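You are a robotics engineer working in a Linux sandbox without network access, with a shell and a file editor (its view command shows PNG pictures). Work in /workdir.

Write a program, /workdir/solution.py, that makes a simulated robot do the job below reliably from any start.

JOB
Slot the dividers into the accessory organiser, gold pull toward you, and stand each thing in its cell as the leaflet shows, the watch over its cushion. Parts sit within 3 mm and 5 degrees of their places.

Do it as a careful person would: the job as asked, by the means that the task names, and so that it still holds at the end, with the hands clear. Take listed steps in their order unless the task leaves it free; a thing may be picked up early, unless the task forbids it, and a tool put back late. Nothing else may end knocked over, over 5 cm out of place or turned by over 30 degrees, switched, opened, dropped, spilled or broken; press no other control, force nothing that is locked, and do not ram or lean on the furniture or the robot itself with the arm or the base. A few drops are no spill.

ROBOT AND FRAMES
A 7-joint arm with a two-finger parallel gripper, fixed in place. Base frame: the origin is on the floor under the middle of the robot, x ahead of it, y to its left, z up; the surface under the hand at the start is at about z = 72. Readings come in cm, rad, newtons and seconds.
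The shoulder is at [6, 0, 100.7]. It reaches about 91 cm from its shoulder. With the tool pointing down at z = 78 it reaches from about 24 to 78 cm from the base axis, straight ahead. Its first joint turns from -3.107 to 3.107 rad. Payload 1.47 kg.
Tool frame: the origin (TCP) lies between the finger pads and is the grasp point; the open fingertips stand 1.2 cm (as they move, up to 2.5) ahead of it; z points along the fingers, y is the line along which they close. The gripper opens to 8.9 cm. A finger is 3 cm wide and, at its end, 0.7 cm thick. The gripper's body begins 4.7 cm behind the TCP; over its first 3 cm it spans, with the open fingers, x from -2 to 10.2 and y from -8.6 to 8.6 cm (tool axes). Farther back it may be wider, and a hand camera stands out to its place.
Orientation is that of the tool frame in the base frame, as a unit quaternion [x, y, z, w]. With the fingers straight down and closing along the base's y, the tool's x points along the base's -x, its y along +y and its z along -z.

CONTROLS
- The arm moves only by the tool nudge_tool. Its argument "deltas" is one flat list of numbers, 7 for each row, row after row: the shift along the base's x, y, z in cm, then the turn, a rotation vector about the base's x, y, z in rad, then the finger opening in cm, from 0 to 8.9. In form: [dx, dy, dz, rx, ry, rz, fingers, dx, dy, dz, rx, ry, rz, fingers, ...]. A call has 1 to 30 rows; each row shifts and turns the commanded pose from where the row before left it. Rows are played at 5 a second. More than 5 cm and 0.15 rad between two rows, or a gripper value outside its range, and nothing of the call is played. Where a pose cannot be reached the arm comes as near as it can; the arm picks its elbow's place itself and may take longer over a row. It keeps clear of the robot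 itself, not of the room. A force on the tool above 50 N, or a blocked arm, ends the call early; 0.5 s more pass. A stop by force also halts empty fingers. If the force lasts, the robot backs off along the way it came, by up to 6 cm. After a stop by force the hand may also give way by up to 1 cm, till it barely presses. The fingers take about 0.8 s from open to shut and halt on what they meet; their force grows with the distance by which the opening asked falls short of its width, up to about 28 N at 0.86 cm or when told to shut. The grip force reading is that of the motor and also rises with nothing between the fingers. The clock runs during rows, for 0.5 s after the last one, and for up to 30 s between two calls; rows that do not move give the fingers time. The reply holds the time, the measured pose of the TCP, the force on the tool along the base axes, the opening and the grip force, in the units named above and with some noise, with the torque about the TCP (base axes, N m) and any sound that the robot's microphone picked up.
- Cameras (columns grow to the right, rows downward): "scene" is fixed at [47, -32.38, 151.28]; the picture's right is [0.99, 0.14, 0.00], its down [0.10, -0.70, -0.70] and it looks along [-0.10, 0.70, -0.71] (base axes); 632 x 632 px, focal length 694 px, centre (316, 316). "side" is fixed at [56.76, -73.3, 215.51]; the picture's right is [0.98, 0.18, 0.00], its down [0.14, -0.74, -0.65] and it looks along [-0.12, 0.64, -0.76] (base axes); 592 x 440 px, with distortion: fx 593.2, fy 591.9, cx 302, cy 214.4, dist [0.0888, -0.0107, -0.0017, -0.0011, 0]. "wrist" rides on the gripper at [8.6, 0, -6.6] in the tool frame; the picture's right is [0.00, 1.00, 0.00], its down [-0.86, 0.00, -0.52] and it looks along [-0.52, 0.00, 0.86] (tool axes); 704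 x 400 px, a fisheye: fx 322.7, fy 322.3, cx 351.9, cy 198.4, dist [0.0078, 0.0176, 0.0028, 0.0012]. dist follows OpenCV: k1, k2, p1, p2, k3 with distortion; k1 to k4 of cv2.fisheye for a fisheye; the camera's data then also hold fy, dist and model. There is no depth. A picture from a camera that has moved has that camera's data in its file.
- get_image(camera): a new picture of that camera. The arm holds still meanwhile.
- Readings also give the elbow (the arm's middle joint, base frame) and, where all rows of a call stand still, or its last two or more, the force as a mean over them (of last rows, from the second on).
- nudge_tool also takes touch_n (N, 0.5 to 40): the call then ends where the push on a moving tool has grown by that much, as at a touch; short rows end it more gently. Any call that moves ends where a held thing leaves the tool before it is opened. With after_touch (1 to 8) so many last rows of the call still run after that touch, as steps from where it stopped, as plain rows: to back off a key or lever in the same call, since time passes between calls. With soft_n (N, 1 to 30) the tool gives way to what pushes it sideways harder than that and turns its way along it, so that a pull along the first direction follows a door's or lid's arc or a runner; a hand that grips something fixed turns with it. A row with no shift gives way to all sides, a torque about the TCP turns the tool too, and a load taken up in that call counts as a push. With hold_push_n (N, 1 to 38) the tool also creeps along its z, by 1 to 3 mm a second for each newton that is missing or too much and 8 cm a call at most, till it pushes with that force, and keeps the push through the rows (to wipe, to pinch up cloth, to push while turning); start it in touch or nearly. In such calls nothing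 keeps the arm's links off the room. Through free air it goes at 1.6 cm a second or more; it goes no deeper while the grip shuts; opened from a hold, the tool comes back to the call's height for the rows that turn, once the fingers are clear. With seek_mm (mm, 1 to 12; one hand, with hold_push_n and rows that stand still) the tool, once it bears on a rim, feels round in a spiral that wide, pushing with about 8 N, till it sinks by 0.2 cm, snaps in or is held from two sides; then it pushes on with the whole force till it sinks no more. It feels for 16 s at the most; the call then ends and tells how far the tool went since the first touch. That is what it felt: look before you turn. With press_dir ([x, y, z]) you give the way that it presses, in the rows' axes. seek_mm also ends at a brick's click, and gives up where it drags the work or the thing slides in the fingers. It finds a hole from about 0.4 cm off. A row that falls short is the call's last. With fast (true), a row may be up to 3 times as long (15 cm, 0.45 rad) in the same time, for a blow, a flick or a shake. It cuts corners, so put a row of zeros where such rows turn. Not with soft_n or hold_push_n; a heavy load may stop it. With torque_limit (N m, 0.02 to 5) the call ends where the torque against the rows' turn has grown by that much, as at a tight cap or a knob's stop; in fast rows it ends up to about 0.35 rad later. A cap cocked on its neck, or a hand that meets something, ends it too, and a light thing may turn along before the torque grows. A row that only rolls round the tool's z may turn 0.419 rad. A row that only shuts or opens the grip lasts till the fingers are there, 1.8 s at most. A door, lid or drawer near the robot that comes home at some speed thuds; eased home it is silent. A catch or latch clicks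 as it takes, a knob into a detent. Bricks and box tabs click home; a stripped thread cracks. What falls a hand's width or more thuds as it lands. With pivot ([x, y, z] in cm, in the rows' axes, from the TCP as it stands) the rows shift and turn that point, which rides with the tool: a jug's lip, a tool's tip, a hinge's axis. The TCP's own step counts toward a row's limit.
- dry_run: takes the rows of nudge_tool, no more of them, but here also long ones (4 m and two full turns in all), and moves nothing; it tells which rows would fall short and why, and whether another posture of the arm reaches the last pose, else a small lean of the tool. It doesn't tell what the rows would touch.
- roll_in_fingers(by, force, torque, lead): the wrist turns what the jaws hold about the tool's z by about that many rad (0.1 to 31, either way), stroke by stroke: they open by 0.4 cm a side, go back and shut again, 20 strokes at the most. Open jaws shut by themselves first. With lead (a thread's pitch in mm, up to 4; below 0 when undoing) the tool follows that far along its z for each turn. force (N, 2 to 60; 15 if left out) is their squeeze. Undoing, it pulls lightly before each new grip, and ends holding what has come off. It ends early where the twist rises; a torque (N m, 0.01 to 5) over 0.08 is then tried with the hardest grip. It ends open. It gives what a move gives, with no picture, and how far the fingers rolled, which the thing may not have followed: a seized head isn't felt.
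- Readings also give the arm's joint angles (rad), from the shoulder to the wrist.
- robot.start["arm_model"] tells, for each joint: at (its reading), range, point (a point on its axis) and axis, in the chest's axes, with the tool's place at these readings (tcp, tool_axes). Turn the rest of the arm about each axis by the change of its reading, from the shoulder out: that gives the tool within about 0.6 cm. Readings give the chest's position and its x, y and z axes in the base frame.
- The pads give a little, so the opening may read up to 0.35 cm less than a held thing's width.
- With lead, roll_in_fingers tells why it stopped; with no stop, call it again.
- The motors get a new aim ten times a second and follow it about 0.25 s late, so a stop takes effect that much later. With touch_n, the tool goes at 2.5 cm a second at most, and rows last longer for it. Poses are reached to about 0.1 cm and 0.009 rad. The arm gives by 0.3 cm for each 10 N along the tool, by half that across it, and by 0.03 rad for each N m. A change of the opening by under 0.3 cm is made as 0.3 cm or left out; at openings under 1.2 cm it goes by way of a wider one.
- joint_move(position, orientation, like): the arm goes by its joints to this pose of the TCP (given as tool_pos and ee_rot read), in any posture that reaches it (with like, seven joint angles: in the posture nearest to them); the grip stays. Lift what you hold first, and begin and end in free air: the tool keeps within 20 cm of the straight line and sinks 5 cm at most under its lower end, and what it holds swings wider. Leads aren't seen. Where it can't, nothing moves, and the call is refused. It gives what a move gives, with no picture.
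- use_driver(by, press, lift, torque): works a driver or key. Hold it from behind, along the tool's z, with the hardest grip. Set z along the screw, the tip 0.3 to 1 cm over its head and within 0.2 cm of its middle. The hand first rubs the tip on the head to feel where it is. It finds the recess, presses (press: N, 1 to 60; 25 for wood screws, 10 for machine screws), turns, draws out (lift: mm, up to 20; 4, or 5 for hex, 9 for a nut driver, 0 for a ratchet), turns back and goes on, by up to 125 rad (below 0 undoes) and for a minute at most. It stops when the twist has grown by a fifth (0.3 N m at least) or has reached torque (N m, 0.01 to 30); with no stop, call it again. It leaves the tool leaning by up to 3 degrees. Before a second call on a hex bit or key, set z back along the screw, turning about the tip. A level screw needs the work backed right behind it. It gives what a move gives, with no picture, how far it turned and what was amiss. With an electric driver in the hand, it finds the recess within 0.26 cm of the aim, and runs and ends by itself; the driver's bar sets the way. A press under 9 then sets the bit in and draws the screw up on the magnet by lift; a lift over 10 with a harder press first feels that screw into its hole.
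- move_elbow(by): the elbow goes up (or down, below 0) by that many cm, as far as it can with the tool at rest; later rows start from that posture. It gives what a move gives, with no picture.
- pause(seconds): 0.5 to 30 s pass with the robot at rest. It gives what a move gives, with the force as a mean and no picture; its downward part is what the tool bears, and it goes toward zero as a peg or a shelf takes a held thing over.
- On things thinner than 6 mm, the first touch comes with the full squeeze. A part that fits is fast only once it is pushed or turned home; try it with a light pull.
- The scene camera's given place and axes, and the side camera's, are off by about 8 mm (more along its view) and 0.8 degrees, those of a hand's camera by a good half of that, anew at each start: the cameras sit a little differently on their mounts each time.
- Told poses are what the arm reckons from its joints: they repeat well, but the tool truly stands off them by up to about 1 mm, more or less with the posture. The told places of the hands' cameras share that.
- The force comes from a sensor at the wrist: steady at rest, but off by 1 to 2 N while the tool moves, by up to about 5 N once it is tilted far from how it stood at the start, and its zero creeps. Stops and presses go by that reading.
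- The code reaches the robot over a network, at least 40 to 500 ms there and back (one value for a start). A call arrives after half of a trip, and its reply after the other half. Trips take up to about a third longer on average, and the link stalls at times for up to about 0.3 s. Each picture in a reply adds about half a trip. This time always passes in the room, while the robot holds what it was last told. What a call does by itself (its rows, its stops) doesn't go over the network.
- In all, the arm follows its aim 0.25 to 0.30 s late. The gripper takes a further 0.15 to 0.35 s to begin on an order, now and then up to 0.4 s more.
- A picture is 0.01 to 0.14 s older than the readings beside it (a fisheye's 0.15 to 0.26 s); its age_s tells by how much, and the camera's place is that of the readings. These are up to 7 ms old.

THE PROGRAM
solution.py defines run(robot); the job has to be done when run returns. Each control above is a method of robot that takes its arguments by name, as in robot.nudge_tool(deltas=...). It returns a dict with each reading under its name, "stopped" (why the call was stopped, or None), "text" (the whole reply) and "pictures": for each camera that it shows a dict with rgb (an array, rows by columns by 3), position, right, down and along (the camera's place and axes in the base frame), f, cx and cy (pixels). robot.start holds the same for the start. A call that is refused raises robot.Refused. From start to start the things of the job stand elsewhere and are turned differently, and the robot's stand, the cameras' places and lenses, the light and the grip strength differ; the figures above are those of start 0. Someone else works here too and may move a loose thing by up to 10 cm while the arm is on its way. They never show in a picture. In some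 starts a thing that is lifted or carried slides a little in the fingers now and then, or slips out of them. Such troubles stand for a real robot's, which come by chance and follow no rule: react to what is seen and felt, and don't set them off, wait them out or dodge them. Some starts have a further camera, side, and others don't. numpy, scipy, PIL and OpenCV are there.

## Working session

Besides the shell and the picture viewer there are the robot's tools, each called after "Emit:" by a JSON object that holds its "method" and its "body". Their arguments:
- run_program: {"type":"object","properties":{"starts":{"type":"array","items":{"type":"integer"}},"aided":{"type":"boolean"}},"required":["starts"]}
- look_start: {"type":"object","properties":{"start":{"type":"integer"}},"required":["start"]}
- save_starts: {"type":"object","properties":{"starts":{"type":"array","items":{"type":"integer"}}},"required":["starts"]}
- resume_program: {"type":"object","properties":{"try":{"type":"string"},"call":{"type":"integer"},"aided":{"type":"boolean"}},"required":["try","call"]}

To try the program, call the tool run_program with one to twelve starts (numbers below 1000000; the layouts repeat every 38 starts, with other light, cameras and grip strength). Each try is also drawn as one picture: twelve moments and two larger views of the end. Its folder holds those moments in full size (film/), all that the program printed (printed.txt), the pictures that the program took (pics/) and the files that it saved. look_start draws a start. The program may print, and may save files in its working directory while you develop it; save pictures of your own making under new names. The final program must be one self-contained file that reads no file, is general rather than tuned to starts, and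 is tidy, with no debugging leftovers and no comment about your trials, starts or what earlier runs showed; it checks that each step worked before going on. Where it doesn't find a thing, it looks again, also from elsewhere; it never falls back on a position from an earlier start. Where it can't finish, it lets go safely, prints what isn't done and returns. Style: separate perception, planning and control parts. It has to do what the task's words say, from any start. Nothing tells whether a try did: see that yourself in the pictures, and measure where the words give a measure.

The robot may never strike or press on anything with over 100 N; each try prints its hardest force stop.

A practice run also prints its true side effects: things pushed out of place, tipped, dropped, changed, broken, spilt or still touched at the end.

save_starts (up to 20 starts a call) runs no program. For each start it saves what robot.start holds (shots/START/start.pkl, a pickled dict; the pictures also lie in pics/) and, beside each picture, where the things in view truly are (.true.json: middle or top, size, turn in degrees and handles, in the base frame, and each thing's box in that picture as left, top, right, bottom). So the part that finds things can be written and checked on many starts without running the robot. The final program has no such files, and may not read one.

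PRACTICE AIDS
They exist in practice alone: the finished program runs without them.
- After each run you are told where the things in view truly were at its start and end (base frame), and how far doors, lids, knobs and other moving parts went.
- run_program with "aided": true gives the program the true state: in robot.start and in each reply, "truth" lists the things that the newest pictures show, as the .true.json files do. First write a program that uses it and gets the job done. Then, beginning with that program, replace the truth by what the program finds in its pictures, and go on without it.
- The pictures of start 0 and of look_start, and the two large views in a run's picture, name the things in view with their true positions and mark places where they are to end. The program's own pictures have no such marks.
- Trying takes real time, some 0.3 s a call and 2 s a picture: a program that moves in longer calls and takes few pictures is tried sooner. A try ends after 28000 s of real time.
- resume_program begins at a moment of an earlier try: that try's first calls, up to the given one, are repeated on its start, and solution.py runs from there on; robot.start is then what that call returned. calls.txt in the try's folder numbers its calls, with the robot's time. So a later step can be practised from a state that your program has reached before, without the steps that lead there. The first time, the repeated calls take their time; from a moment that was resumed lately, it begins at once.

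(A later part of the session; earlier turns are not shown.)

```bash
cd /workdir && cat src/k_job.py
```

```text
@dataclass
class Load:
    """A body between the fingers."""
    body: Body
    held: Pose  # its pose in the tool frame
    width: float  # what the opening reads while it is there
    site: Site  # where it was taken from
    tool: Pose
    opening: float


class Eyes:
    """Takes the hand's camera round the table and keeps the scene up to date."""

    def __init__(self, hand, scene, planner):
        self.hand, self.scene, self.planner = hand, scene, planner
        self.searches = 0
        self.tray_in_doubt = False

    def look(self, poses):
        views = []
        for pose in poses:
            self.hand.travel(pose, FULL_OPENING)
            self.hand.tidy_posture()
            views.append(self.hand.view())
        return views

    def look_all_over(self):
        """Views of the whole table, each time from other places."""
        shift = ((0, 0), (5, 5), (-4, -5))[self.searches % 3]
        self.searches += 1
        return self.look(self.planner.survey_poses(shift))

    def survey(self, pictures):
        scene, shoulder = self.scene, self.planner.kinematics.shoulder
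        scene.board = find_board([View(p) for camera, p in pictures.items() if camera != 'wrist'], shoulder, TABLE_HEIGHT)
        for _ in range(3):
            views = self.look_all_over()
            if scene.calibrate(views, shoulder):
                return scene.search(views)
        raise Trouble('the board and the leaflet are not found')

    def search(self):
        views = self.look_all_over()
        self.scene.check_others(views)
        self.scene.search(views)

    def measure_tray(self):
        """Find the organiser and measure it from close by. Gives the views."""
        for _ in range(3):
            if self.scene.tray is None:
                self.search()
            if tray := self.scene.tray:
                views = self.look(self.planner.close_views(tray))
                if self.scene.refit(tray, views):
                    self.tray_in_doubt = False
                    return views
                self.scene.lose(tray)
        raise Impasse('the organiser is not found')

    def measure(self, step):
        """Find a step's part and measure it from close by."""
        scene = self.scene
        for looks_left in (3, 2, 1, 0):
            if scene.tray is None or self.tray_in_doubt:
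                self.measure_tray()
            if scene.parts[step] is None or scene.search_due:
                self.search()
            if (part := scene.parts[step]) and scene.tray:
                inside = scene.in_organiser(part)
                views = self.look(self.planner.close_views(scene.tray if inside and part.kind.plate else part))
                if inside:
                    scene.refit(scene.tray, views)
                if not scene.refit(part, views, True):
                    scene.lose(part)
                scene.check_others(views, part)
                if scene.parts[step] and scene.tray and not (scene.search_due and looks_left > 1):
                    return part
        raise Impasse('it is not found')

    def inspect(self):
        """Measure the organiser and all that is in it."""
        views = self.measure_tray()
        for part in filter(self.scene.may_move, self.scene.contents()):
            if not self.scene.refit(part, views):
                self.scene.lose(part)


class Hand:
    """Moves about, picks up and sets down, and checks each of these by feel and sight."""

    def __init__(self, arm, scene, planner):
        self.arm, self.scene, self.planner = arm, scene, planner
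        self.load = None
        self.sight_error = np.zeros(3)  # by how much the camera sees things beside their true places
        self.last_put = None

    def view(self):
        return View(self.arm.picture(), self.arm.opening, self.scene.mount_error, self.scene.balance)

    def tidy_posture(self):
        if not self.load and self.planner.roomy(self.arm.pose):
            self.arm.tidy_posture()

    def check_load(self):
        if self.load and self.arm.reading['stopped']:
            self.arm.follow([], 3)
        if self.load and self.arm.opening < self.load.width - 0.25:
            self.scene.lose(self.load.body, dropped=True)
            self.load = None
            raise Trouble('it slipped out of the fingers')

    def move(self, poses, rest=0):
        """Follow poses on which nothing should be in the way."""
        free = self.arm.follow(poses, rest)
        self.check_load()
        if not free:
            raise Trouble('the arm was stopped on its way')

    def go(self, goal, step=2.0):
        self.move(self.planner.kinematics.line(self.arm.aim, goal, step))

    def travel(self, goal, opening=None):
        """Go to a pose through free air. Tells whether it was reached."""
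        arm, load = self.arm, self.load and (self.load.body, self.load.held)
        if opening is not None:
            arm.asked = opening
        for _ in range(2):
            self.move(self.planner.route(arm.aim, goal, max(arm.asked, arm.opening), load), 2)
            if arm.is_at(goal, 0.6):
                return True
            self.tidy_posture()
        return False

    def reach_in(self, contact):
        """Feel the open fingers in round a part. Gives the tool pose at which to shut them, if they got there."""
        arm, tool, grasp = self.arm, contact.tool, contact.grasp
        deepest = tool @ Pose(p=grasp.sink * Z)
        free = arm.feel(tool @ Pose(p=-4 * Z), 0.5, 5) and arm.feel(tool, 0.3, 4) and (not grasp.sink or arm.feel(deepest, 0.06, 3))
        if free:
            return deepest if arm.is_at(deepest) else None
        # The fingertips advance as they shut, so they need that much room over what they touched.
        depth = tool.local(arm.pose.p)[2] - 0.03 - fingertip_lead(grasp.width) + fingertip_lead(contact.opening)
        if depth < (0.25 if grasp.sink else -0.7):
            return None
        arm.go(tool @ Pose(p=depth * Z))
        return arm.aim

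    def take(self, body, site, contact):
        """Grip a body and check that it is between the fingers."""
        arm, width, above = self.arm, contact.grasp.width, site.withdrawn(contact.tool)
        if not self.travel(above, FULL_OPENING):
            self.scene.failed_grips.append(contact.tool)
            raise Trouble('it is out of reach')
        if not self.scene.still_there(body, self.view()):
            raise Trouble('it has moved')
        arm.grip(contact.opening)
        if tool := self.reach_in(contact):
            arm.grip(width - 1)
        if not tool or abs(arm.opening - width + body.kind.give) > min(0.25 + body.kind.give, 0.45 * width):
            self.scene.failed_grips.append(contact.tool)
            self.let_go(contact.opening, above)
            raise Trouble('the grip is wrong' if tool else 'the fingers met something')
        depth = contact.tool.local(tool.p)[2]
        self.load = Load(body, (contact.grasp.tool @ Pose(p=depth * Z)).inv(), arm.opening, site, tool, contact.opening)

    def let_go(self, opening, above):
        arm = self.arm
        if self.load:
            self.scene.relocate(self.load.body, arm.pose @ self.load.held)
        self.load = None
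        arm.grip(opening)
        arm.go(arm.aim @ Pose(p=-3 * Z), 0.5)
        arm.go(above)

    def lower(self, rest):
        """Lower the load till it touches. Gives how far above its resting pose the tool then is."""
        arm = self.arm
        if arm.pose.p[2] < rest.p[2] + 1.7 or arm.feel(rest.shifted(1.5 * Z), 0.3, 4):
            arm.feel(rest.shifted(-0.9 * Z), 0.1, 3)
        self.check_load()
        return arm.pose.p[2] - rest.p[2]

    def slot_in(self, rest):
        """Ease a divider into its slots, stepping aside from whatever it meets on the way.

        Heights are those of the tool over its resting pose. The slots' mouths are met at 3 cm and a
        crossing divider's notches at 1.5 cm, or higher by as much as the divider has slid in the fingers.
        """
        arm, axes = self.arm, (rest @ self.load.held).levelled().R
        arm.feel(rest.shifted(5 * Z), 0.4, 4)
        self.move([], 3)
        free, aim, stalls = arm.wrench, rest, 0
        for _ in range(24):
            arm.feel(aim.shifted(-0.8 * Z), 0.1, 2.5)
            if arm.pose.p[2] < rest.p[2] + 2.2:
                arm.feel(aim.shifted(-0.9 * Z), 0.06, 6.5)
            self.check_load()
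            height = arm.pose.p[2] - rest.p[2]
            self.move([arm.aim.shifted(-0.08 * Z)], 3)
            force, torque = (arm.wrench - free).reshape(2, 3) @ axes
            if height < 0.35 or (height < 1.3 and force[2] > 1.5):
                return
            if np.linalg.norm(force) < 0.9:
                continue
            # A load on one end shows as a torque; the slots' slanted mouths push the divider toward their middle.
            push = np.array([force[0] + torque[1] / 0.09, force[1]])
            step = 0.08 * push / max(np.abs(push).max(), 0.8)
            if abs(force[1]) < 0.7:
                stalls += 1
                step[1] += (stalls % 4 == 0) * (0.07 if height > 2.5 else 0.025) * stalls * (-1) ** (stalls // 4)
            offset = np.clip((aim.p - rest.p) @ axes[:, :2] + step, -0.7, 0.7)
            aim = Pose(aim.R, rest.p + axes[:, :2] @ offset).turned(np.clip(2 * torque[2], -0.25, 0.25) * DEG * Z)
            self.move([aim.shifted((height + 0.12) * Z)], 1)
        raise Trouble('it does not go into its slots')

    def carry_out(self, move):
        body, arm = move.body, self.arm
        self.take(body, move.source, move.take)
        taken, across = self.load.tool, move.put.tool.R[:, 1]
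        goal = (move.put.tool @ (self.load.held @ move.take.grasp.tool).inv()).shifted(-across * (across @ self.sight_error))
        self.go(taken.shifted(2 * Z), 0.4)
        self.go(move.source.lifted(taken))
        if not self.travel(move.target.lifted(goal)):
            raise Trouble('its place is out of reach')
        body.pose = arm.pose @ self.load.held
        if self.scene.in_organiser(body) and not self.scene.still_there(self.scene.tray, self.view()):
            raise Trouble('the organiser has moved')
        if move.final and body.kind.plate:
            self.slot_in(goal)
        elif self.lower(goal) > 1.9:
            raise Trouble('something is in the way at its place')
        self.let_go(move.put.opening, move.target.withdrawn(goal))
        self.last_put = (body, body.middle, across) if move.final and not body.kind.plate else None

    def learn_aim(self, part):
        """The pads centre what they set down; if it is then seen beside them, the camera errs by that much."""
        if self.last_put and self.last_put[0] is part:
            _, middle, across = self.last_put
            seen = across @ (part.middle - middle)
            if abs(seen) < 0.45 and part.pose.tilt < 3 * DEG:
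                self.sight_error += 0.5 * across * (seen - across @ self.sight_error)
        self.last_put = None

    def turn_organiser(self, site, contact, lift, tools):
        tray = self.scene.tray
        self.take(tray, site, contact)
        self.go(contact.tool.shifted(lift * Z), 0.3)
        self.move(tools, 1)
        self.lower(tools[-1].shifted(-lift * Z))
        self.let_go(contact.opening, site.withdrawn(self.arm.pose))
        self.scene.relocate(tray, tray.pose.levelled())

    def come_clear(self):
        """After trouble: put back what is held, and rise clear of the table's things."""
        arm, load, safe = self.arm, self.load, self.scene.board.pose.p[2] + CARRY_HEIGHT
        if load and load.body.kind is not TRAY:
            with contextlib.suppress(Trouble):
                self.go(arm.aim.shifted(max(safe - (arm.aim @ load.held).p[2], 0) * Z), 0.6)
                self.travel(load.site.lifted(load.tool))
                self.lower(load.tool)
                self.let_go(load.opening, load.site.withdrawn(load.tool))
        if self.load:
            arm.feel(arm.aim.shifted((safe - CARRY_HEIGHT - arm.aim.p[2]) * Z), 0.2, 3)
            self.let_go(load.opening, load.site.withdrawn(arm.pose))
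        arm.go(arm.aim.shifted(max(safe + 3 - arm.aim.p[2], 0) * Z), 1.0)


class Job:
    """Works through the leaflet's steps, and checks each before the next."""

    def __init__(self, robot):
        self.start, self.scene = robot.start, Scene()
        kinematics = Kinematics(robot.start)
        self.planner, self.arm = Planner(kinematics, self.scene), Arm(robot, kinematics)
        self.hand = Hand(self.arm, self.scene, self.planner)
        self.eyes = Eyes(self.hand, self.scene, self.planner)
        self.touch_ups = [0] * len(LEAFLET_STEPS)

    def keep_trying(self, name, action):
        """Repeat an action till it tells that nothing is left to do."""
        patience = 12
        while patience > 0:
            patience -= 1
            try:
                if action():
                    return True
            except Trouble as trouble:
                print(f'{name}: {trouble}')
                patience -= 5 * isinstance(trouble, Impasse)
                self.hand.come_clear()
                self.eyes.tray_in_doubt = True
        return False

    def face_organiser(self):
        self.scene.check_others(self.eyes.measure_tray(), self.scene.tray)
        if self.scene.pull_faces_robot(0.6):
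            return True
        if self.scene.search_due:
            self.eyes.search()
        if not (turning := self.scene.tray and self.planner.turning()):
            raise Impasse('there is no way to turn it')
        self.hand.turn_organiser(*turning)
        return False

    def place(self, step):
        scene = self.scene
        self.hand.learn_aim(self.eyes.measure(step))
        if not scene.pull_faces_robot() and self.planner.turning():
            self.face_organiser()
            self.eyes.tray_in_doubt = True
            return False
        if scene.in_place(step, 0.65):
            return True
        if scene.in_place(step):
            self.touch_ups[step] += 1
            if not (move := self.touch_ups[step] <= 2 and self.planner.touch_up(step)):
                return True
        elif not (move := self.planner.transfer(step)):
            raise Impasse('there is no way to move it')
        self.hand.carry_out(move)
        return False

    def left_to_do(self, steps):
        return [step for step in steps if not self.scene.in_place(step)]

    def do_steps(self, steps):
        """Keep doing the earliest step that is not done, till a look at the whole shows that all are."""
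        for _ in range(3):
            turns = dict.fromkeys(steps, 3)
            while due := [step for step in self.left_to_do(steps) if turns[step] > 0]:
                step, kind = due[0], LEAFLET_STEPS[due[0]][0]
                done = self.keep_trying(kind.name, partial(self.place, step))
                turns[step] -= 1 if done else 3
                if not done and (kind.plate or kind is CUSHION):  # later steps rest on this one
                    break
            self.eyes.inspect()
            if not self.left_to_do(steps):
                return True
        return False

    def work(self):
        self.eyes.survey(self.start['pictures'])
        if self.keep_trying(TRAY.name, self.face_organiser) and self.do_steps(DIVIDER_STEPS):
            self.scene.fix_dividers()
            self.do_steps(THING_STEPS)

    def run(self):
        home = self.arm.pose
        try:
            self.work()
            self.hand.travel(home, FULL_OPENING)
        except Trouble as trouble:
            print(trouble)
            self.hand.come_clear()
        undone = [LEAFLET_STEPS[step][0].name for step in self.left_to_do(range(len(LEAFLET_STEPS)))]
        if not self.scene.pull_faces_robot():
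            undone.insert(0, 'organiser with its pull toward the robot')
        print('Not in place: ' + ', '.join(undone) if undone else 'Everything is in its place.')


def run(robot):
    Job(robot).run()
```

```bash
cd /workdir && cat src/f_scene.py src/c_view.py
```

```text
class Scene:
    """What is known of the table. parts[k] is the part of the leaflet's step k, or None while it is lost."""

    def __init__(self):
        self.mount_error, self.balance = np.zeros(6), np.zeros(3)
        self.board = self.leaflet = self.tray = None
        self.holders = []
        self.parts = [None] * len(LEAFLET_STEPS)
        self.packed = {}  # while the organiser is lost: the poses in it of the parts that it holds
        self.search_due = False  # something is lost that has not been looked for
        self.divided = False  # all dividers have been seen to sit in their slots
        self.tumbled = set()  # steps whose part may have come to stand on its head
        self.failed_grips = []

    def bodies(self, *without):
        return [b for b in (self.leaflet, self.tray, *self.holders, *self.parts) if b and b not in without]

    def blockers(self, body):
        """The bodies that may hide some of a body."""
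        return [b for b in self.bodies(body) if np.linalg.norm(b.middle - body.middle) < b.kind.reach + body.kind.reach + 14]

    def goal(self, step):
        return self.tray.pose @ LEAFLET_STEPS[step][1]

    def misfit(self, step):
        """How far a part is from its place, level and in height, and by what angle."""
        part, goal = self.parts[step], self.goal(step)
        off = goal.local(part.middle) - part.kind.middle
        return np.linalg.norm(off[:2]), abs(off[2]), part.pose.gap_to(nearest_alike(part, goal))[1]

    def in_place(self, step, share=0.9):
        """Whether a part is in its place, to within a share of what the job allows."""
        if self.tray is None or self.parts[step] is None or step in self.tumbled:
            return False
        level, height, angle = self.misfit(step)
        if self.parts[step].kind.plate:  # this near and this deep, it can only be in its slots
            return level < 0.4 and height < 0.4 and angle < 4 * DEG
        return level < 0.3 * share and height < 0.6 and angle < 5 * DEG * share

    def seated(self):
        return [self.parts[step] for step in DIVIDER_STEPS if self.in_place(step)]

    def contents(self):
        return [part for part in self.parts if part and self.tray and self.in_organiser(part)]

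    def may_move(self, body):
        return not (self.divided and body.kind.plate)

    def fix_dividers(self):
        """From now on the dividers count as a part of the organiser; the things in the cells will hide them."""
        self.divided = True
        for step in DIVIDER_STEPS:
            self.parts[step].pose = self.goal(step)

    def relocate(self, body, pose):
        """Give a body a new pose; the organiser takes along what it holds."""
        for part in self.contents() if body is self.tray else ():
            part.pose = pose @ body.pose.inv() @ part.pose
        body.pose = pose

    def pull_faces_robot(self, share=0.9):
        return self.tray is not None and abs(wrap(self.tray.pose.yaw - self.board.pose.yaw)) < 5 * DEG * share

    def still_there(self, body, view):
        """Whether a view leaves no reason to think that a body has moved."""
        freedom, blockers = freedom_of(body, 0.3, 0, 0, 0.02), self.blockers(body)
        stay, fit = (fit_body(body, [view], freedom, blockers, searches, 2) for searches in ((), (1.5,)))
        shifted = np.linalg.norm(fit.middle - body.middle) > 0.5 and fit.score > stay.score + 0.15
        return stay.seen < 0.3 or (max(stay.score, fit.score) > 0.3 and not shifted)

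    def in_organiser(self, body):
        return bool(np.all(np.abs(self.tray.pose.local(body.middle)[:2]) < TRAY_HALF))

    def calibrate(self, views, shoulder):
        """Find the camera's mounting, the board and the leaflet from views all over the table."""
        self.mount_error, cloud = calibrate_mount(views)
        for view in views:
            view.correct(self.mount_error, self.balance)
        board = find_board(views, shoulder, self.board.pose.p[2] - BOARD_THICKNESS)
        self.balance = felt_colour(views, board)
        for view in views:
            view.correct(self.mount_error, self.balance)
        self.board = fit_body(board, views, freedom_of(board, 0.7, 0.4, 0, 0.015))
        self.leaflet = find_leaflet(views, cloud, self.board)
        return self.board.score > FAIR_FIT and self.leaflet is not None

    def search(self, views):
        """Look through the views for all that is lost."""
        if self.tray is None:
            tray = Finder(views, self.board).find(TRAY, [self.leaflet])
            if tray.score < POOR_FIT:
                return
            self.tray = tray
            while self.packed:
                step, pose = self.packed.popitem()
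                self.parts[step] = Body(LEAFLET_STEPS[step][0], tray.pose @ pose)
        finder = Finder(views, self.board, self.tray if self.holders else None)
        # Pale things come last: sunlit felt and other things in the shade can look like them.
        for step in sorted((k for k, part in enumerate(self.parts) if part is None), key=lambda k: LEAFLET_STEPS[k][0].pale):
            part = finder.find(LEAFLET_STEPS[step][0], self.bodies())
            self.parts[step] = part if part.score > (FAIR_FIT if part.kind.plate else POOR_FIT) else None
        if not self.holders:
            self.holders = [Body(HOLDERS, part.pose) for part in self.parts if part and part.kind.plate]
        self.search_due = False

    def refit(self, body, views, thorough=False):
        """Measure a body afresh near where it was. Tells whether the views show it there."""
        blockers = self.blockers(body)
        fit = fit_body(body, views, loose(body, 0.7), blockers, (2.5, 1.2), 3, 4.0)
        if thorough:
            fit = self.second_look(body, fit, views, blockers)
        fit = stand_level(fit, views, blockers)
        if fit.score > POOR_FIT:
            pose = align_coil(fit, views) if body.kind.coiled else fit.pose
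            self.relocate(body, pose.shifted(max(depth_in_ground(self.board, fit) - 0.05, 0) * Z))
            body.score = fit.score
        return fit.score > POOR_FIT

    def second_look(self, body, fit, views, blockers):
        """Try the other ways in which a part may rest at its spot, and settle which way it faces."""
        step = self.parts.index(body)
        if fit.kind.plate:
            return face_right_way(fit, views, blockers) if fit.pose.tilt > 25 * DEG else fit
        if fit.score < SURE_FIT:
            finder, foot = Finder(views, self.board, self.tray), fit.pose.apply(fit.kind.points)[:, 2].min()
            fit = max(fit, finder.fit_at(fit.kind, Spot(1.0, Pose(p=fit.middle)), foot, blockers), key=credit)
        fit = face_right_way(fit, views, blockers)
        if fit.kind.drum and (step in self.tumbled or fit.pose.tilt > 35 * DEG):
            other = face_right_way(fit_body(upended(fit), views, loose(fit, 0.4), blockers, (1.2,), 3, 4.0), views, blockers)
            fit = other if other.score > fit.score + 0.05 else fit
            # Only in the open do the views show well enough which end is up.
            self.tumbled.add(step)
            if fit.pose.tilt < 35 * DEG and not self.in_organiser(fit):
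                self.tumbled.remove(step)
        return fit

    def check_others(self, views, *without):
        """Follow up every body that the views should show plainly and that is no longer where it was."""
        for body in (self.tray, *self.parts):
            if body in self.bodies(*without) and self.may_move(body):
                near = [v for v in views if np.linalg.norm(v.eye - body.middle) < 35 + body.kind.reach]
                fit = fit_body(body, near, loose(body, 0.3), self.blockers(body), (), 1)
                if fit.seen > 0.8 and fit.score < POOR_FIT and not self.refit(body, near):
                    self.lose(body)

    def lose(self, body, dropped=False):
        if body is self.tray:
            self.packed = {self.parts.index(part): body.pose.inv() @ part.pose for part in self.contents()}
            self.tray = None
        elif dropped and body.kind.drum:
            self.tumbled.add(self.parts.index(body))
        self.parts = [None if part is body or step in self.packed else part for step, part in enumerate(self.parts)]
        self.search_due = True


def nearest_alike(body, pose):
    """Of the poses in which the body looks the same as at the given one, the nearest to its own."""
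    spin = (pose.inv() @ body.pose).yaw
    if body.kind.symmetry:
        spin -= wrap(spin, 2 * np.pi / body.kind.symmetry)
    return pose @ Pose.flat(0, 0, 0, spin)


# ======================================================================================
# Perception
# ======================================================================================

# The hand camera's nominal place in the tool frame (columns: right, down, along).
CAMERA_MOUNT = Pose(turn(-0.5435 * Y) @ np.stack([Y, -X, Z], 1), (8.64, -0.03, -6.65))


def fingertip_lead(opening):
    """How far the fingertips stand ahead of the TCP; the fingers swing on links."""
    return 1.2 + np.sqrt(5.5 ** 2 - (opening / 2 - 0.85) ** 2) - np.sqrt(5.5 ** 2 - 3.6 ** 2)


def finger_solids(opening):
    """The pads, fingers and links of the hand, in the tool frame."""
    tip, solids = fingertip_lead(opening), []
    for side in (-1, 1):
        def y(offset):
            return side * (opening / 2 + offset)
        solids += [box((-1.5, 1.5), (y(0), y(0.7)), (tip - 4, tip)),
                   box((-1.4, 1.4), (y(0), y(1.5)), (tip - 5.5, tip - 0.7)),
                   Solid([(x, *yz) for x in (-1.6, 1.6) for yz in
                          ((y(0.5), tip - 4.0), (y(2.0), tip - 4.0), (y(4.2), -5.5), (y(4.2), -8), (0, -8))])]
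    return solids


COLOUR_PITCH, COLOUR_ORIGIN, COLOUR_BINS = np.array([0.15, 0.02, 0.02]), np.array([-2.1, -1.2, -1.5]), (27, 150, 120)


@cache
def likeness_tables():
    """For each material and colour: how that material compares with the likeliest one, from 0 to 1."""
    colours = np.indices(COLOUR_BINS).reshape(3, -1).T * COLOUR_PITCH + COLOUR_ORIGIN
    odds = {}
    for material, (mean, triangle) in PALETTE.items():
        root = np.zeros((3, 3))
        root[np.tril_indices(3)] = triangle
        off = (((colours - mean) @ np.linalg.inv(root).T) ** 2).sum(1)
        odds[material] = ((1 + off / 6) ** -4.5 / np.linalg.det(root)).astype(np.float32)
    best = np.maximum(np.max(list(odds.values()), 0), 0.5)
    return {material: np.sqrt(value / best) for material, value in odds.items()}


class View:
    """One picture with its camera."""

    def __init__(self, picture, opening=None, mount_error=np.zeros(6), balance=np.zeros(3)):
        self.rgb = picture['rgb']
        self.focal = np.array([picture['f'], picture.get('fy', picture['f'])])
        self.centre = np.array([picture['cx'], picture['cy']])
        self.fisheye = picture.get('model') == 'fisheye'
        self.dist = np.array(picture.get('dist', np.zeros(5)), float)
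        axes = np.stack([picture['right'], picture['down'], picture['along']], 1)
        self.told = Pose(Rotation.from_matrix(axes).as_matrix(), picture['position'])
        self.tool = self.told @ CAMERA_MOUNT.inv()
        self.opening = opening
        self.correct(mount_error, balance)

    def correct(self, mount_error, balance):
        """Take account of how the camera sits on its mount, and of the felt's colour in its pictures."""
        self.camera = self.told @ Pose(turn(mount_error[3:]), mount_error[:3])
        self.eye = self.camera.p
        self.balance = balance
        self._valid = None
        self._cache = {}

    def project(self, points):
        q = self.camera.local(points)
        r = np.hypot(q[..., 0], q[..., 1]) + 1e-9
        k = self.dist
        if self.fisheye:
            t = np.arctan2(r, q[..., 2])
            s = t * t
            scale = t * (1 + s * (k[0] + s * (k[1] + s * (k[2] + s * k[3])))) / r
        else:
            depth = np.maximum(q[..., 2], 1e-3)
            s = np.minimum((r / depth) ** 2, 1.0)
            scale = (1 + s * (k[0] + s * k[1])) / depth
        return q[..., :2] * scale[..., None] * self.focal + self.centre

    def directions(self, pixels):
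        """Unit rays of a fisheye's pixels, in the camera's frame."""
        xy = (pixels - self.centre) / self.focal
        r = np.linalg.norm(xy, axis=1) + 1e-9
        t, k = r.copy(), self.dist
        for _ in range(12):
            s = t * t
            t = r / (1 + s * (k[0] + s * (k[1] + s * (k[2] + s * k[3]))))
        return np.column_stack([xy * (np.sin(t) / r)[:, None], np.cos(t)])

    @property
    def valid(self):
        """Mask of the pixels that show the room rather than the hand or the lens's rim."""
        if self._valid is None:
            mask = np.zeros(self.rgb.shape[:2], np.uint8)
            mask[2:-2, 2:-2] = 1
            if self.fisheye:
                mask &= cv2.circle(np.zeros_like(mask), self.centre.astype(int), 340, 1, -1)
            if self.opening is not None:
                for solid in finger_solids(self.opening):
                    pixels = self.project(self.tool.apply(solid.points))
                    outline = cv2.convexHull(pixels.round().astype(np.int32))
                    cv2.fillConvexPoly(mask, outline, 0)
                    cv2.polylines(mask, [outline], True, 0, 9)
            self._valid = mask
        return self._valid

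    @staticmethod
    def sample(image, pixels, border=cv2.BORDER_REPLICATE):
        grid = pixels.astype(np.float32).reshape(-1, pixels.shape[-2] if pixels.ndim > 2 else 1, 2)
        values = cv2.remap(image, grid, None, cv2.INTER_LINEAR, borderMode=border)
        return values.reshape(pixels.shape[:-1] + image.shape[2:])

    def sees(self, pixels):
        return self.sample(self.valid, pixels, cv2.BORDER_CONSTANT) > 0

    def colours(self, blur=0.7):
        """Brightness and two colour ratios on a log scale, so that shade shifts only the first."""
        if blur not in self._cache:
            log = np.log(cv2.GaussianBlur(self.rgb.astype(np.float32), (0, 0), blur) + 12)
            self._cache[blur] = log @ np.array([[1 / 3, 1, 0], [1 / 3, -1, -1], [1 / 3, 0, 1]], np.float32)
        return self._cache[blur]

    def likeness(self, material):
        """How much each pixel looks like a material."""
        if 'bins' not in self._cache:
            bins = np.rint((self.colours() - self.balance - COLOUR_ORIGIN) / COLOUR_PITCH).astype(int)
            self._cache['bins'] = np.ravel_multi_index(bins.transpose(2, 0, 1), COLOUR_BINS, 'clip').astype(np.int32)
        if material not in self._cache:
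            self._cache[material] = likeness_tables()[material][self._cache['bins']]
        return self._cache[material]


def match_features(views):
    """Ray pairs of the same spots in different hand pictures: (view i, view j, ray i, ray j)."""
    sift = cv2.SIFT_create(2000, contrastThreshold=0.012, enable_precise_upscale=True)
    features = []
    for view in views:
        grey = np.sqrt(cv2.cvtColor(view.rgb, cv2.COLOR_RGB2GRAY) * 255.0).astype(np.uint8)
        keys, text = sift.detectAndCompute(grey, cv2.erode(view.valid, np.ones((15, 15), np.uint8)))
        features.append((view.directions(np.array([k.pt for k in keys])), unit(np.sqrt(text))))
    pairs = []
    for i, j in itertools.combinations(range(len(views)), 2):
        if np.linalg.norm(views[i].eye - views[j].eye) < 3:
            continue
        likeness = features[i][1] @ features[j][1].T
        best = likeness.argmax(1)
        second, first = np.partition(likeness, -2, axis=1)[:, -2:].T
        good = (likeness.argmax(0)[best] == np.arange(len(best))) & (1 - first < 0.64 * (1 - second))
        pairs.append(np.column_stack([np.tile([i, j], (good.sum(), 1)), features[i][0][good], features[j][0][best[good]]]))
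    return np.vstack(pairs)


def intersect_rays(views, pairs, error):
    """For each ray pair under a mount error: its miss in pixels, its crossing and the lesser range."""
    cameras = [v.told @ Pose(turn(error[3:]), error[:3]) for v in views]
    R, p = np.array([c.R for c in cameras]), np.array([c.p for c in cameras])
    i, j = pairs[:, 0].astype(int), pairs[:, 1].astype(int)
    a, b = np.einsum('nij,nj->ni', R[i], pairs[:, 2:5]), np.einsum('nij,nj->ni', R[j], pairs[:, 5:8])
    base = p[j] - p[i]
    lever = np.sqrt((np.cross(base, a) ** 2).sum(1) + (np.cross(base, b) ** 2).sum(1))
    miss = (np.cross(a, b) * base).sum(1) / lever * views[0].focal[0]
    cosine, along_a, along_b = (a * b).sum(1), (a * base).sum(1), (b * base).sum(1)
    range_a = (along_a - cosine * along_b) / (1 - cosine ** 2 + 1e-9)
    range_b = (cosine * along_a - along_b) / (1 - cosine ** 2 + 1e-9)
    return miss, p[i] + a * range_a[:, None], np.minimum(range_a, range_b)


def calibrate_mount(views):
    """How the hand camera sits on its mount, and the cloud of spots that this was found from."""
    pairs, error = match_features(views), np.zeros(6)
    spread = np.array([0.5, 0.5, 0.6, 0.01, 0.01, 0.01])
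    miss, _, distance = intersect_rays(views, pairs, error)
    pairs = pairs[(np.abs(miss) < 15) & (distance > 8)]
    for scale in (3.0, 1.0, 0.4):
        error = least_squares(lambda e: np.r_[intersect_rays(views, pairs, e)[0], 0.2 * e / spread], error,
                              loss='cauchy', f_scale=scale, x_scale=spread).x
    miss, cloud, _ = intersect_rays(views, pairs, error)
    return error, cloud[np.abs(miss) < 0.7]
```

```bash
cd /workdir && cat src/e_find.py
```

```text
class Plan:
    """A square grid of spots on a level plane."""

    def __init__(self, frame, half, pitch):
        self.frame, self.pitch = frame, pitch
        self.xs, self.ys = (np.arange(-h, h + pitch / 2, pitch) for h in half)
        self.local = np.stack(np.meshgrid(self.xs, self.ys, 0.0), -1)[:, :, 0]

    def points(self, height=0.0):
        return self.frame.apply(self.local + height * Z)

    def look_up(self, view, image, height=0.0):
        """An image's values at the spots, and which of them the view shows."""
        pixels = view.project(self.points(height))
        return view.sample(image, pixels), view.sees(pixels)

    def stamp(self, half, yaw, radius):
        """A turned rectangle as a mask with this grid's pitch."""
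        steps = np.arange(-int(radius / self.pitch), int(radius / self.pitch) + 1) * self.pitch
        spots = np.stack(np.meshgrid(steps, steps), -1) @ turn(yaw * Z)[:2, :2]
        return np.clip((half - np.abs(spots)).min(-1) / self.pitch + 0.5, 0, 1).astype(np.float32)


def find_board(views, shoulder, table_height):
    """The felt board: a blue oblong amid wood. Its +y side is the one away from the robot."""
    plan = Plan(Pose(p=(*shoulder[:2], table_height + BOARD_THICKNESS)), (120, 120), 1.0)
    blue, seen = np.zeros((2, *plan.local.shape[:2]), np.float32)
    within_reach = np.linalg.norm(plan.local, axis=2) < 90
    for view in views:
        colour, shown = plan.look_up(view, view.colours(1.0))
        blueness = colour[..., 2] - colour[..., 1]
        if (shown & within_reach).sum() > 500:
            low, high = np.percentile(blueness[shown & within_reach], (10, 90))
            blue += shown * np.tanh(3 * (blueness - (low + high) / 2) / (high - low + 0.1))
            seen += shown
    blue /= np.maximum(seen, 1)
    best = Body(BOARD, plan.frame, -1.0)
    for yaw in np.arange(0, 180, 1.5) * DEG:
        inner, edge, outer = (plan.stamp(BOARD_HALF + grow, yaw, 53) for grow in (-4.0, -0.5, 3.0))
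        kernel = inner / inner.sum() + (edge - inner) / (edge - inner).sum() - 2 * (outer - edge) / (outer - edge).sum()
        match = cv2.filter2D(blue, -1, kernel / 4, borderType=cv2.BORDER_CONSTANT) * within_reach
        if match.max() > best.score:
            centre = plan.points()[np.unravel_index(match.argmax(), match.shape)]
            away = turn(yaw * Z)[:, 1] @ (centre - shoulder) > 0
            best = Body(BOARD, Pose.flat(*centre, yaw if away else yaw - np.pi), float(match.max()))
    return best


def felt_colour(views, board):
    plan = Plan(board.pose, FELT_HALF, 1.0)
    return np.median(np.vstack([colour[shown] for colour, shown in (plan.look_up(v, v.colours()) for v in views)]), 0)


def find_leaflet(views, cloud, board):
    """The leaflet's stand behind the board: its plane from the cloud of spots, its ends from its edges."""
    spots = board.pose.local(cloud) + BOARD_THICKNESS * Z
    foot = spots[:, 1] - spots[:, 2] * np.tan(LEAFLET_LEAN)
    raised = (spots[:, 2] > 3) & (spots[:, 2] < 26) & (np.abs(spots[:, 0]) < 50) & (foot > 10) & (foot < 40)
    if raised.sum() < 20:
        return None
    counts, edges = np.histogram(foot[raised], 30, (10, 40))
    line = (0.0, edges[counts.argmax()] + 0.5)
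    for slack in (1.5, 1.0, 0.6, 0.6):
        on_sheet = raised & (np.abs(foot - np.polyval(line, spots[:, 0])) < slack)
        line = np.polyfit(spots[on_sheet, 0], foot[on_sheet], 1)
    guesses = [Body(LEAFLET_SHEET, board.pose @ Pose.flat(x, np.polyval(line, x), -BOARD_THICKNESS, np.arctan(line[0])))
               for x in np.percentile(spots[on_sheet, 0], (2, 98)).mean() + np.arange(-4, 5, 2)]
    best = max((fit_body(g, views, freedom_of(g, 0.7, 0, 0, 0.01)) for g in guesses), key=lambda b: b.score)
    return Body(LEAFLET_STAND, best.pose, best.score)


def ground_under(board, points, margin=0.0):
    """The height of the board or of the table under points."""
    on_board = np.all(np.abs(board.pose.local(points)[..., :2]) < BOARD_HALF + margin, -1)
    return board.pose.p[2] - BOARD_THICKNESS * ~on_board


def depth_in_ground(board, body):
    corners = body.pose.apply(body.kind.points)
    return (ground_under(board, corners, -0.3) - corners[:, 2]).max()


@dataclass
class Spot:
    """Where a part may be, going by colour alone."""
    strength: float
    pose: Pose
    lying: bool = False


@cache
def stencils(kind, lying, pitch):
    """For each turn about the vertical, weights that are positive on a kind's cross-section and negative around it."""
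    reach = pitch * np.ceil(kind.reach / pitch + 5)
    grid, found = Plan(Pose(), (reach, reach), pitch), []
    cut = Pose(turn(np.pi / 2 * X), kind.middle[2] * Y) if lying else Pose(p=-0.9 * Z)
    for yaw in np.arange(0, 180, 2.0) * DEG if kind.symmetry == 2 else [0.0]:
        points = (Pose.flat(0, 0, 0, yaw) @ cut).local(grid.local)
        away = np.min([s.distance(points) for s in kind.solids if s.material == kind.solids[0].material], 0)
        if kind.bore:
            away = np.maximum(away, kind.bore - np.linalg.norm(points[..., :2], axis=-1))
        inside, around = away < 0.1, (away > 0.9) & (away < 1.9)
        found.append((yaw, (inside / inside.sum() - around / around.sum()).astype(np.float32)))
    return found


class Finder:
    """Finds parts anywhere on the table: likely spots by colour in all views at once, then fits of their edges."""

    def __init__(self, views, board, tray=None):
        """Once the organiser is known, parts may also have fallen into it or onto each other."""
        self.views, self.board, self.tray = views, board, tray
        self.plan = Plan(board.pose @ Pose(p=(5, 5, 0)), (65, 33), 0.4)
        self._pixels = {}

    def evidence(self, material, height):
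        """For each spot of a level slice, how well the views agree that the material is there."""
        if height not in self._pixels:
            pixels = [v.project(self.plan.points(height)).astype(np.float32) for v in self.views]
            self._pixels[height] = [(p, v.sees(p)) for p, v in zip(pixels, self.views)]
        total = sum(np.log(v.sample(v.likeness(material), p) + 0.15) * shown
                    for v, (p, shown) in zip(self.views, self._pixels[height]))
        return np.exp((total + 0.7 * np.log(0.15)) / (sum(shown for _, shown in self._pixels[height]) + 0.7))

    def spots(self, kind, height, lying, count, taken=()):
        """The spots and turns at which a slice looks most like the kind's cross-section."""
        material = kind.solids[0].material
        evidence = self.evidence(material, height).astype(np.float32)
        best, best_yaw = np.full(evidence.shape, -1.0), np.zeros(evidence.shape)
        for yaw, stencil in stencils(kind, lying, self.plan.pitch):
            match = cv2.filter2D(evidence, -1, stencil)
            best_yaw[match > best], best = yaw, np.maximum(match, best)
        points, found = self.plan.points(height), []
        for body in taken:
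            if (kind, body.kind) != (WATCH, CUSHION) and (body.kind is not HOLDERS or not kind.plate):
                near = np.linalg.norm(points - body.middle, axis=2) < body.kind.reach + 1
                away = np.min([s.distance(body.pose.local(points[near])) for s in body.kind.solids], 0)
                margin = (0.6 * (body.kind is kind) if kind.plate else 1.2)
                best[near] = np.where(away < margin, -1, best[near])
        for _ in range(count):
            k = np.unravel_index(best.argmax(), best.shape)
            found.append(Spot(best[k], Pose.flat(*points[k], self.board.pose.yaw + best_yaw[k]), lying))
            off = found[-1].pose.local(points)
            best[(np.abs(off[..., 0]) < max(3, kind.reach)) & (np.abs(off[..., 1]) < 3)] = -1
        return found

    def resting_poses(self, kind, spot, level):
        """The ways in which a part may stand, lean or lie at a spot, on something at a level."""
        upright = Pose(spot.pose.R, (*spot.pose.p[:2], level))
        if kind.plate and self.tray:
            rolls = (55, 90, 125) if spot.lying else (0, 30, -30)
            turns = [spot.pose.R @ turn(pitch * DEG * Y) @ turn(roll * DEG * X) for pitch in (0, 7, -7, 14, -14) for roll in rolls]
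            return [Pose(R, spot.pose.p + shift * spot.pose.R[:, 0] - R @ kind.middle) for R in turns for shift in (0, -2, 2)]
        if kind.symmetry == 2:
            return [upright]
        poses = [upright.turned(a * DEG * Z) for a in ((0, 30, 60) if kind.symmetry == 4 else (0,))]
        local = self.board.pose.local(upright.p)[:2]
        overhang = np.abs(local) - BOARD_HALF
        for k in np.flatnonzero(np.abs(overhang) < 3):
            lean = 16 * DEG * np.cross(Z, self.board.pose.R[:, k] * np.sign(local[k]))
            middle = np.array([*upright.p[:2], self.board.pose.p[2] - 0.45])
            poses += [Pose(p.R, middle).turned(lean) for p in poses if p.tilt < 0.01]
        main, tilts = kind.solids[0], [90]
        if self.tray and np.all(np.abs(self.tray.pose.local(upright.p)[:2]) < TRAY_HALF + 4):
            tilts += [30, 60, 125]
        turns = [turn(a * DEG * Z) @ turn(tilt * DEG * Y) for tilt in tilts for a in range(0, 360, 30)]
        for R in turns + [turn(np.pi * Y)] * bool(self.tray and not (kind.drum or kind.bore)):
            foot = ((kind.points - main.centre) @ R[2]).min()
            poses.append(Pose(R, upright.p - foot * Z - R @ main.centre))
        return poses

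    def fit_at(self, kind, spot, level, blockers):
        views = best_views(self.views, spot.pose.p, 6)
        guesses = [Body(kind, pose) for pose in self.resting_poses(kind, spot, level)]
        guesses = sorted((fit_body(g, views, loose(g), blockers, (2.0,), 1, 8.0) for g in guesses), key=credit)
        return max((fit_body(g, self.views, loose(g), blockers, (1.5, 1.0)) for g in guesses[-3:]), key=credit)

    def doubt(self, body, blockers):
        """What speaks against a fit: it doubles a known part, sinks into the ground or shows no notches."""
        doubled = any(b.kind is body.kind and np.linalg.norm(b.middle - body.middle) < 1.2 for b in blockers)
        plain = body.kind.plate and self.tray and max(notch_contrast(b, self.views, blockers) for b in (body, upended(body))) < 0.1
        return doubled + 0.3 * (depth_in_ground(self.board, body) > 0.9) + 0.3 * bool(plain)

    def find(self, kind, blockers):
        """The best fitting body of a kind; its score tells whether it is really there."""
        if kind.plate and self.tray:
            slices = list(itertools.product((0.4, 1.3, 2.2, 3.1, 4.0, 4.9), (False, True)))
        else:
            slices = [(height, False) for height in ((2.2,) if kind.symmetry == 2 else (0.6, 2.4, 4.2, 5.6) if self.tray else (0.6,))]
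        spots = sorted((s for slice_ in slices for s in self.spots(kind, *slice_, 8, blockers)), key=lambda s: -s.strength)
        best = Body(kind, self.board.pose, -1.0)
        for spot in spots[:12 if self.tray else 8]:
            if best.score > (SURE_FIT if spot.strength > 0.6 * spots[0].strength else FAIR_FIT):
                break
            fit = self.fit_at(kind, spot, self.level_under(spot.pose.p), blockers)
            fit.score -= self.doubt(fit, blockers)
            best = max(best, fit, key=credit) if fit.seen > 0.8 else best
        if best.score < POOR_FIT:
            return best
        return stand_level(face_right_way(best, self.views, blockers), self.views, blockers)

    def level_under(self, point):
        """The height on which a part seen at a point is likely to rest."""
        if self.tray and np.all(np.abs(self.tray.pose.local(point)[:2]) < TRAY_HALF):
            return self.tray.pose.p[2] + (TRAY_HEIGHT if point[2] > self.tray.pose.p[2] + TRAY_HEIGHT + 0.5 else TRAY_FLOOR)
        return ground_under(self.board, point)


SURE_FIT, FAIR_FIT, POOR_FIT = 0.75, 0.55, 0.42


def credit(body):
    """A fit's score, with the odds that most things stand upright."""
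    return body.score - 0.08 * (body.pose.tilt > 35 * DEG)


def best_views(views, point, count):
    """The nearest views that show a point."""
    showing = [v for v in views if v.sees(v.project(point[None]))[0]]
    return sorted(showing, key=lambda v: np.linalg.norm(v.eye - point))[:count]


def loose(body, share=1.0):
    """How far a body's pose may be off when only its spot is known."""
    if body.kind is TRAY:
        return share * freedom_of(body, 0.6, 0.15, 0, 0.04)
    if body.kind.plate:
        along = body.pose.R[:, 0]
        turns = [np.r_[0, 0, 0, axis] for axis in (0.15 * along, 0.03 * np.cross(Z, along), 0.03 * Z)]
        return share * np.column_stack([freedom_of(body, 0.5, 0.3, 0, 0), *turns])
    return share * freedom_of(body, 0.5, 0.35, 0.14, 0.25)


def upended(body):
    return replace(body, pose=body.pose.turned(np.pi * body.pose.R[:, 0], body.middle))


def notch_contrast(body, views, blockers):
    """How much the places of a divider's notches stand out from its face."""
    contrasts = [0.05]
    for view, notch in itertools.product(views, body.kind.notches):
        sight = unit(body.pose.local(view.eye) - notch)
        spots = notch + np.sign(sight[1]) * DIVIDER_THICKNESS / 2 * Y + np.array([-0.3, 0, 0.3])[:, None, None] * Z
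        points = body.pose.apply(spots + np.linspace(-0.9, 0.9, 13)[:, None] * X)
        pixels = view.project(points)
        clear = view.sees(pixels).all() and not any(b.hides(view.eye, points[1] + 0.35 * unit(view.eye - points[1])).any() for b in blockers)
        if clear and abs(sight[1]) > 0.25:
            shade = view.sample(view.colours(), pixels).mean(0) * EdgeScan.CONTRAST
            contrasts.append(np.sqrt(((shade[4:9] - shade[0]) * (shade[4:9] - shade[-1])).sum(1).max(initial=0)))
    return np.mean(contrasts)


def face_right_way(body, views, blockers):
    """Settle which way a pull, a buckle or a watch face points."""
    if body.kind is TRAY:
        trays = [Body(TRAY, body.pose.turned(k * np.pi * Z), body.score, body.seen) for k in (0, 1)]
        pulls = [Body(PULL, tray.pose) for tray in trays]
        scores = [fit_body(p, views, freedom_of(p, 0.05, 0.1, 0, 0), [body, *blockers], (), 1, 2.0).score for p in pulls]
        return trays[int(np.argmax(scores))]
    if body.kind.plate:
        other = upended(body)
        if notch_contrast(other, views, blockers) < 1.3 * notch_contrast(body, views, blockers):
            return body
        return fit_body(other, views, loose(other, 0.3), blockers, (), 3, 3.0)
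    if body.kind.symmetry != 1:
        return body
    guesses = [Body(body.kind, body.pose @ Pose.flat(0, 0, 0, a)) for a in np.arange(0, 360, 20) * DEG]
    guesses = [fit_body(g, views, freedom_of(g, 0.1, 0.05, 0.02, 0.12), blockers, (1.0,), 1, 4.0) for g in guesses]
    best = max(guesses, key=lambda b: b.score)
    return fit_body(best, views, loose(best, 0.3), blockers, (), 3, 3.0)


def stand_level(body, views, blockers):
    """Fit a thing that seems almost upright once more, as quite upright."""
    if body.kind is TRAY or body.pose.tilt > 7 * DEG or (body.kind.plate and abs(body.pose.R[2, 0]) > 1.2 * DEG):
        return body
    level = Body(body.kind, body.pose.levelled(body.middle))
    return fit_body(level, views, freedom_of(level, 0.1, 0.1, 0, 0.05), blockers, (), 3, 3.0)


@cache
def coil_pattern():
    """Spots on a coiled belt's top with their shade: the band is light, the gaps and the hole are dark."""
    spots = Plan(Pose(p=4 * Z), (2.2, 2.2), 0.02).points()
    radius = np.linalg.norm(spots[..., :2], axis=2)
    turns = (radius - 0.61) / 0.3 - np.arctan2(spots[..., 1], spots[..., 0]) / (2 * np.pi) % 1
    gap = (np.abs(wrap(turns, 1)) < 0.12) & (turns > 0.5)
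    shade = ndimage.gaussian_filter((turns > 0) * np.where(gap, 0.5, 1), 2.5)
    keep = (radius > 0.45) & (radius < 2) & np.all(np.indices(radius.shape) % 2 == 0, 0)
    return spots[keep], shade[keep]


def coil_turn(pose, view):
    """By how much a belt is turned from a pose, going by its coil's inner end, and how well the coil matches."""
    spots, shade = coil_pattern()
    grey = view.rgb.mean(2)
    inner_end = np.linalg.norm(spots[:, :2] - (0.75, 0), axis=1) < 0.35

    def mismatch(shift, spin, rows):
        pixels = view.project((pose @ Pose.flat(*shift, spin)).apply(spots[rows]))
        seen = ndimage.map_coordinates(grey, pixels.T[::-1], order=1)
        return unit(seen - seen.mean()) - unit(shade[rows] - shade[rows].mean())
    centring = least_squares(mismatch, np.zeros(3), x_scale=(1, 1, 6), args=(0.0, ~inner_end), max_nfev=20)
    spin = min(np.arange(-20, 20.1, 0.5) * DEG, key=lambda a: np.linalg.norm(mismatch(centring.x, a, inner_end)))
    return spin, 1 - centring.cost


def align_coil(body, views):
    """A belt's pose with its turn about its axis taken from the views that show its coil."""
    turns = [spin for spin, match in (coil_turn(body.pose, view) for view in views) if match > 0.8]
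    return body.pose @ Pose.flat(0, 0, 0, np.median(turns)) if turns else body.pose
```

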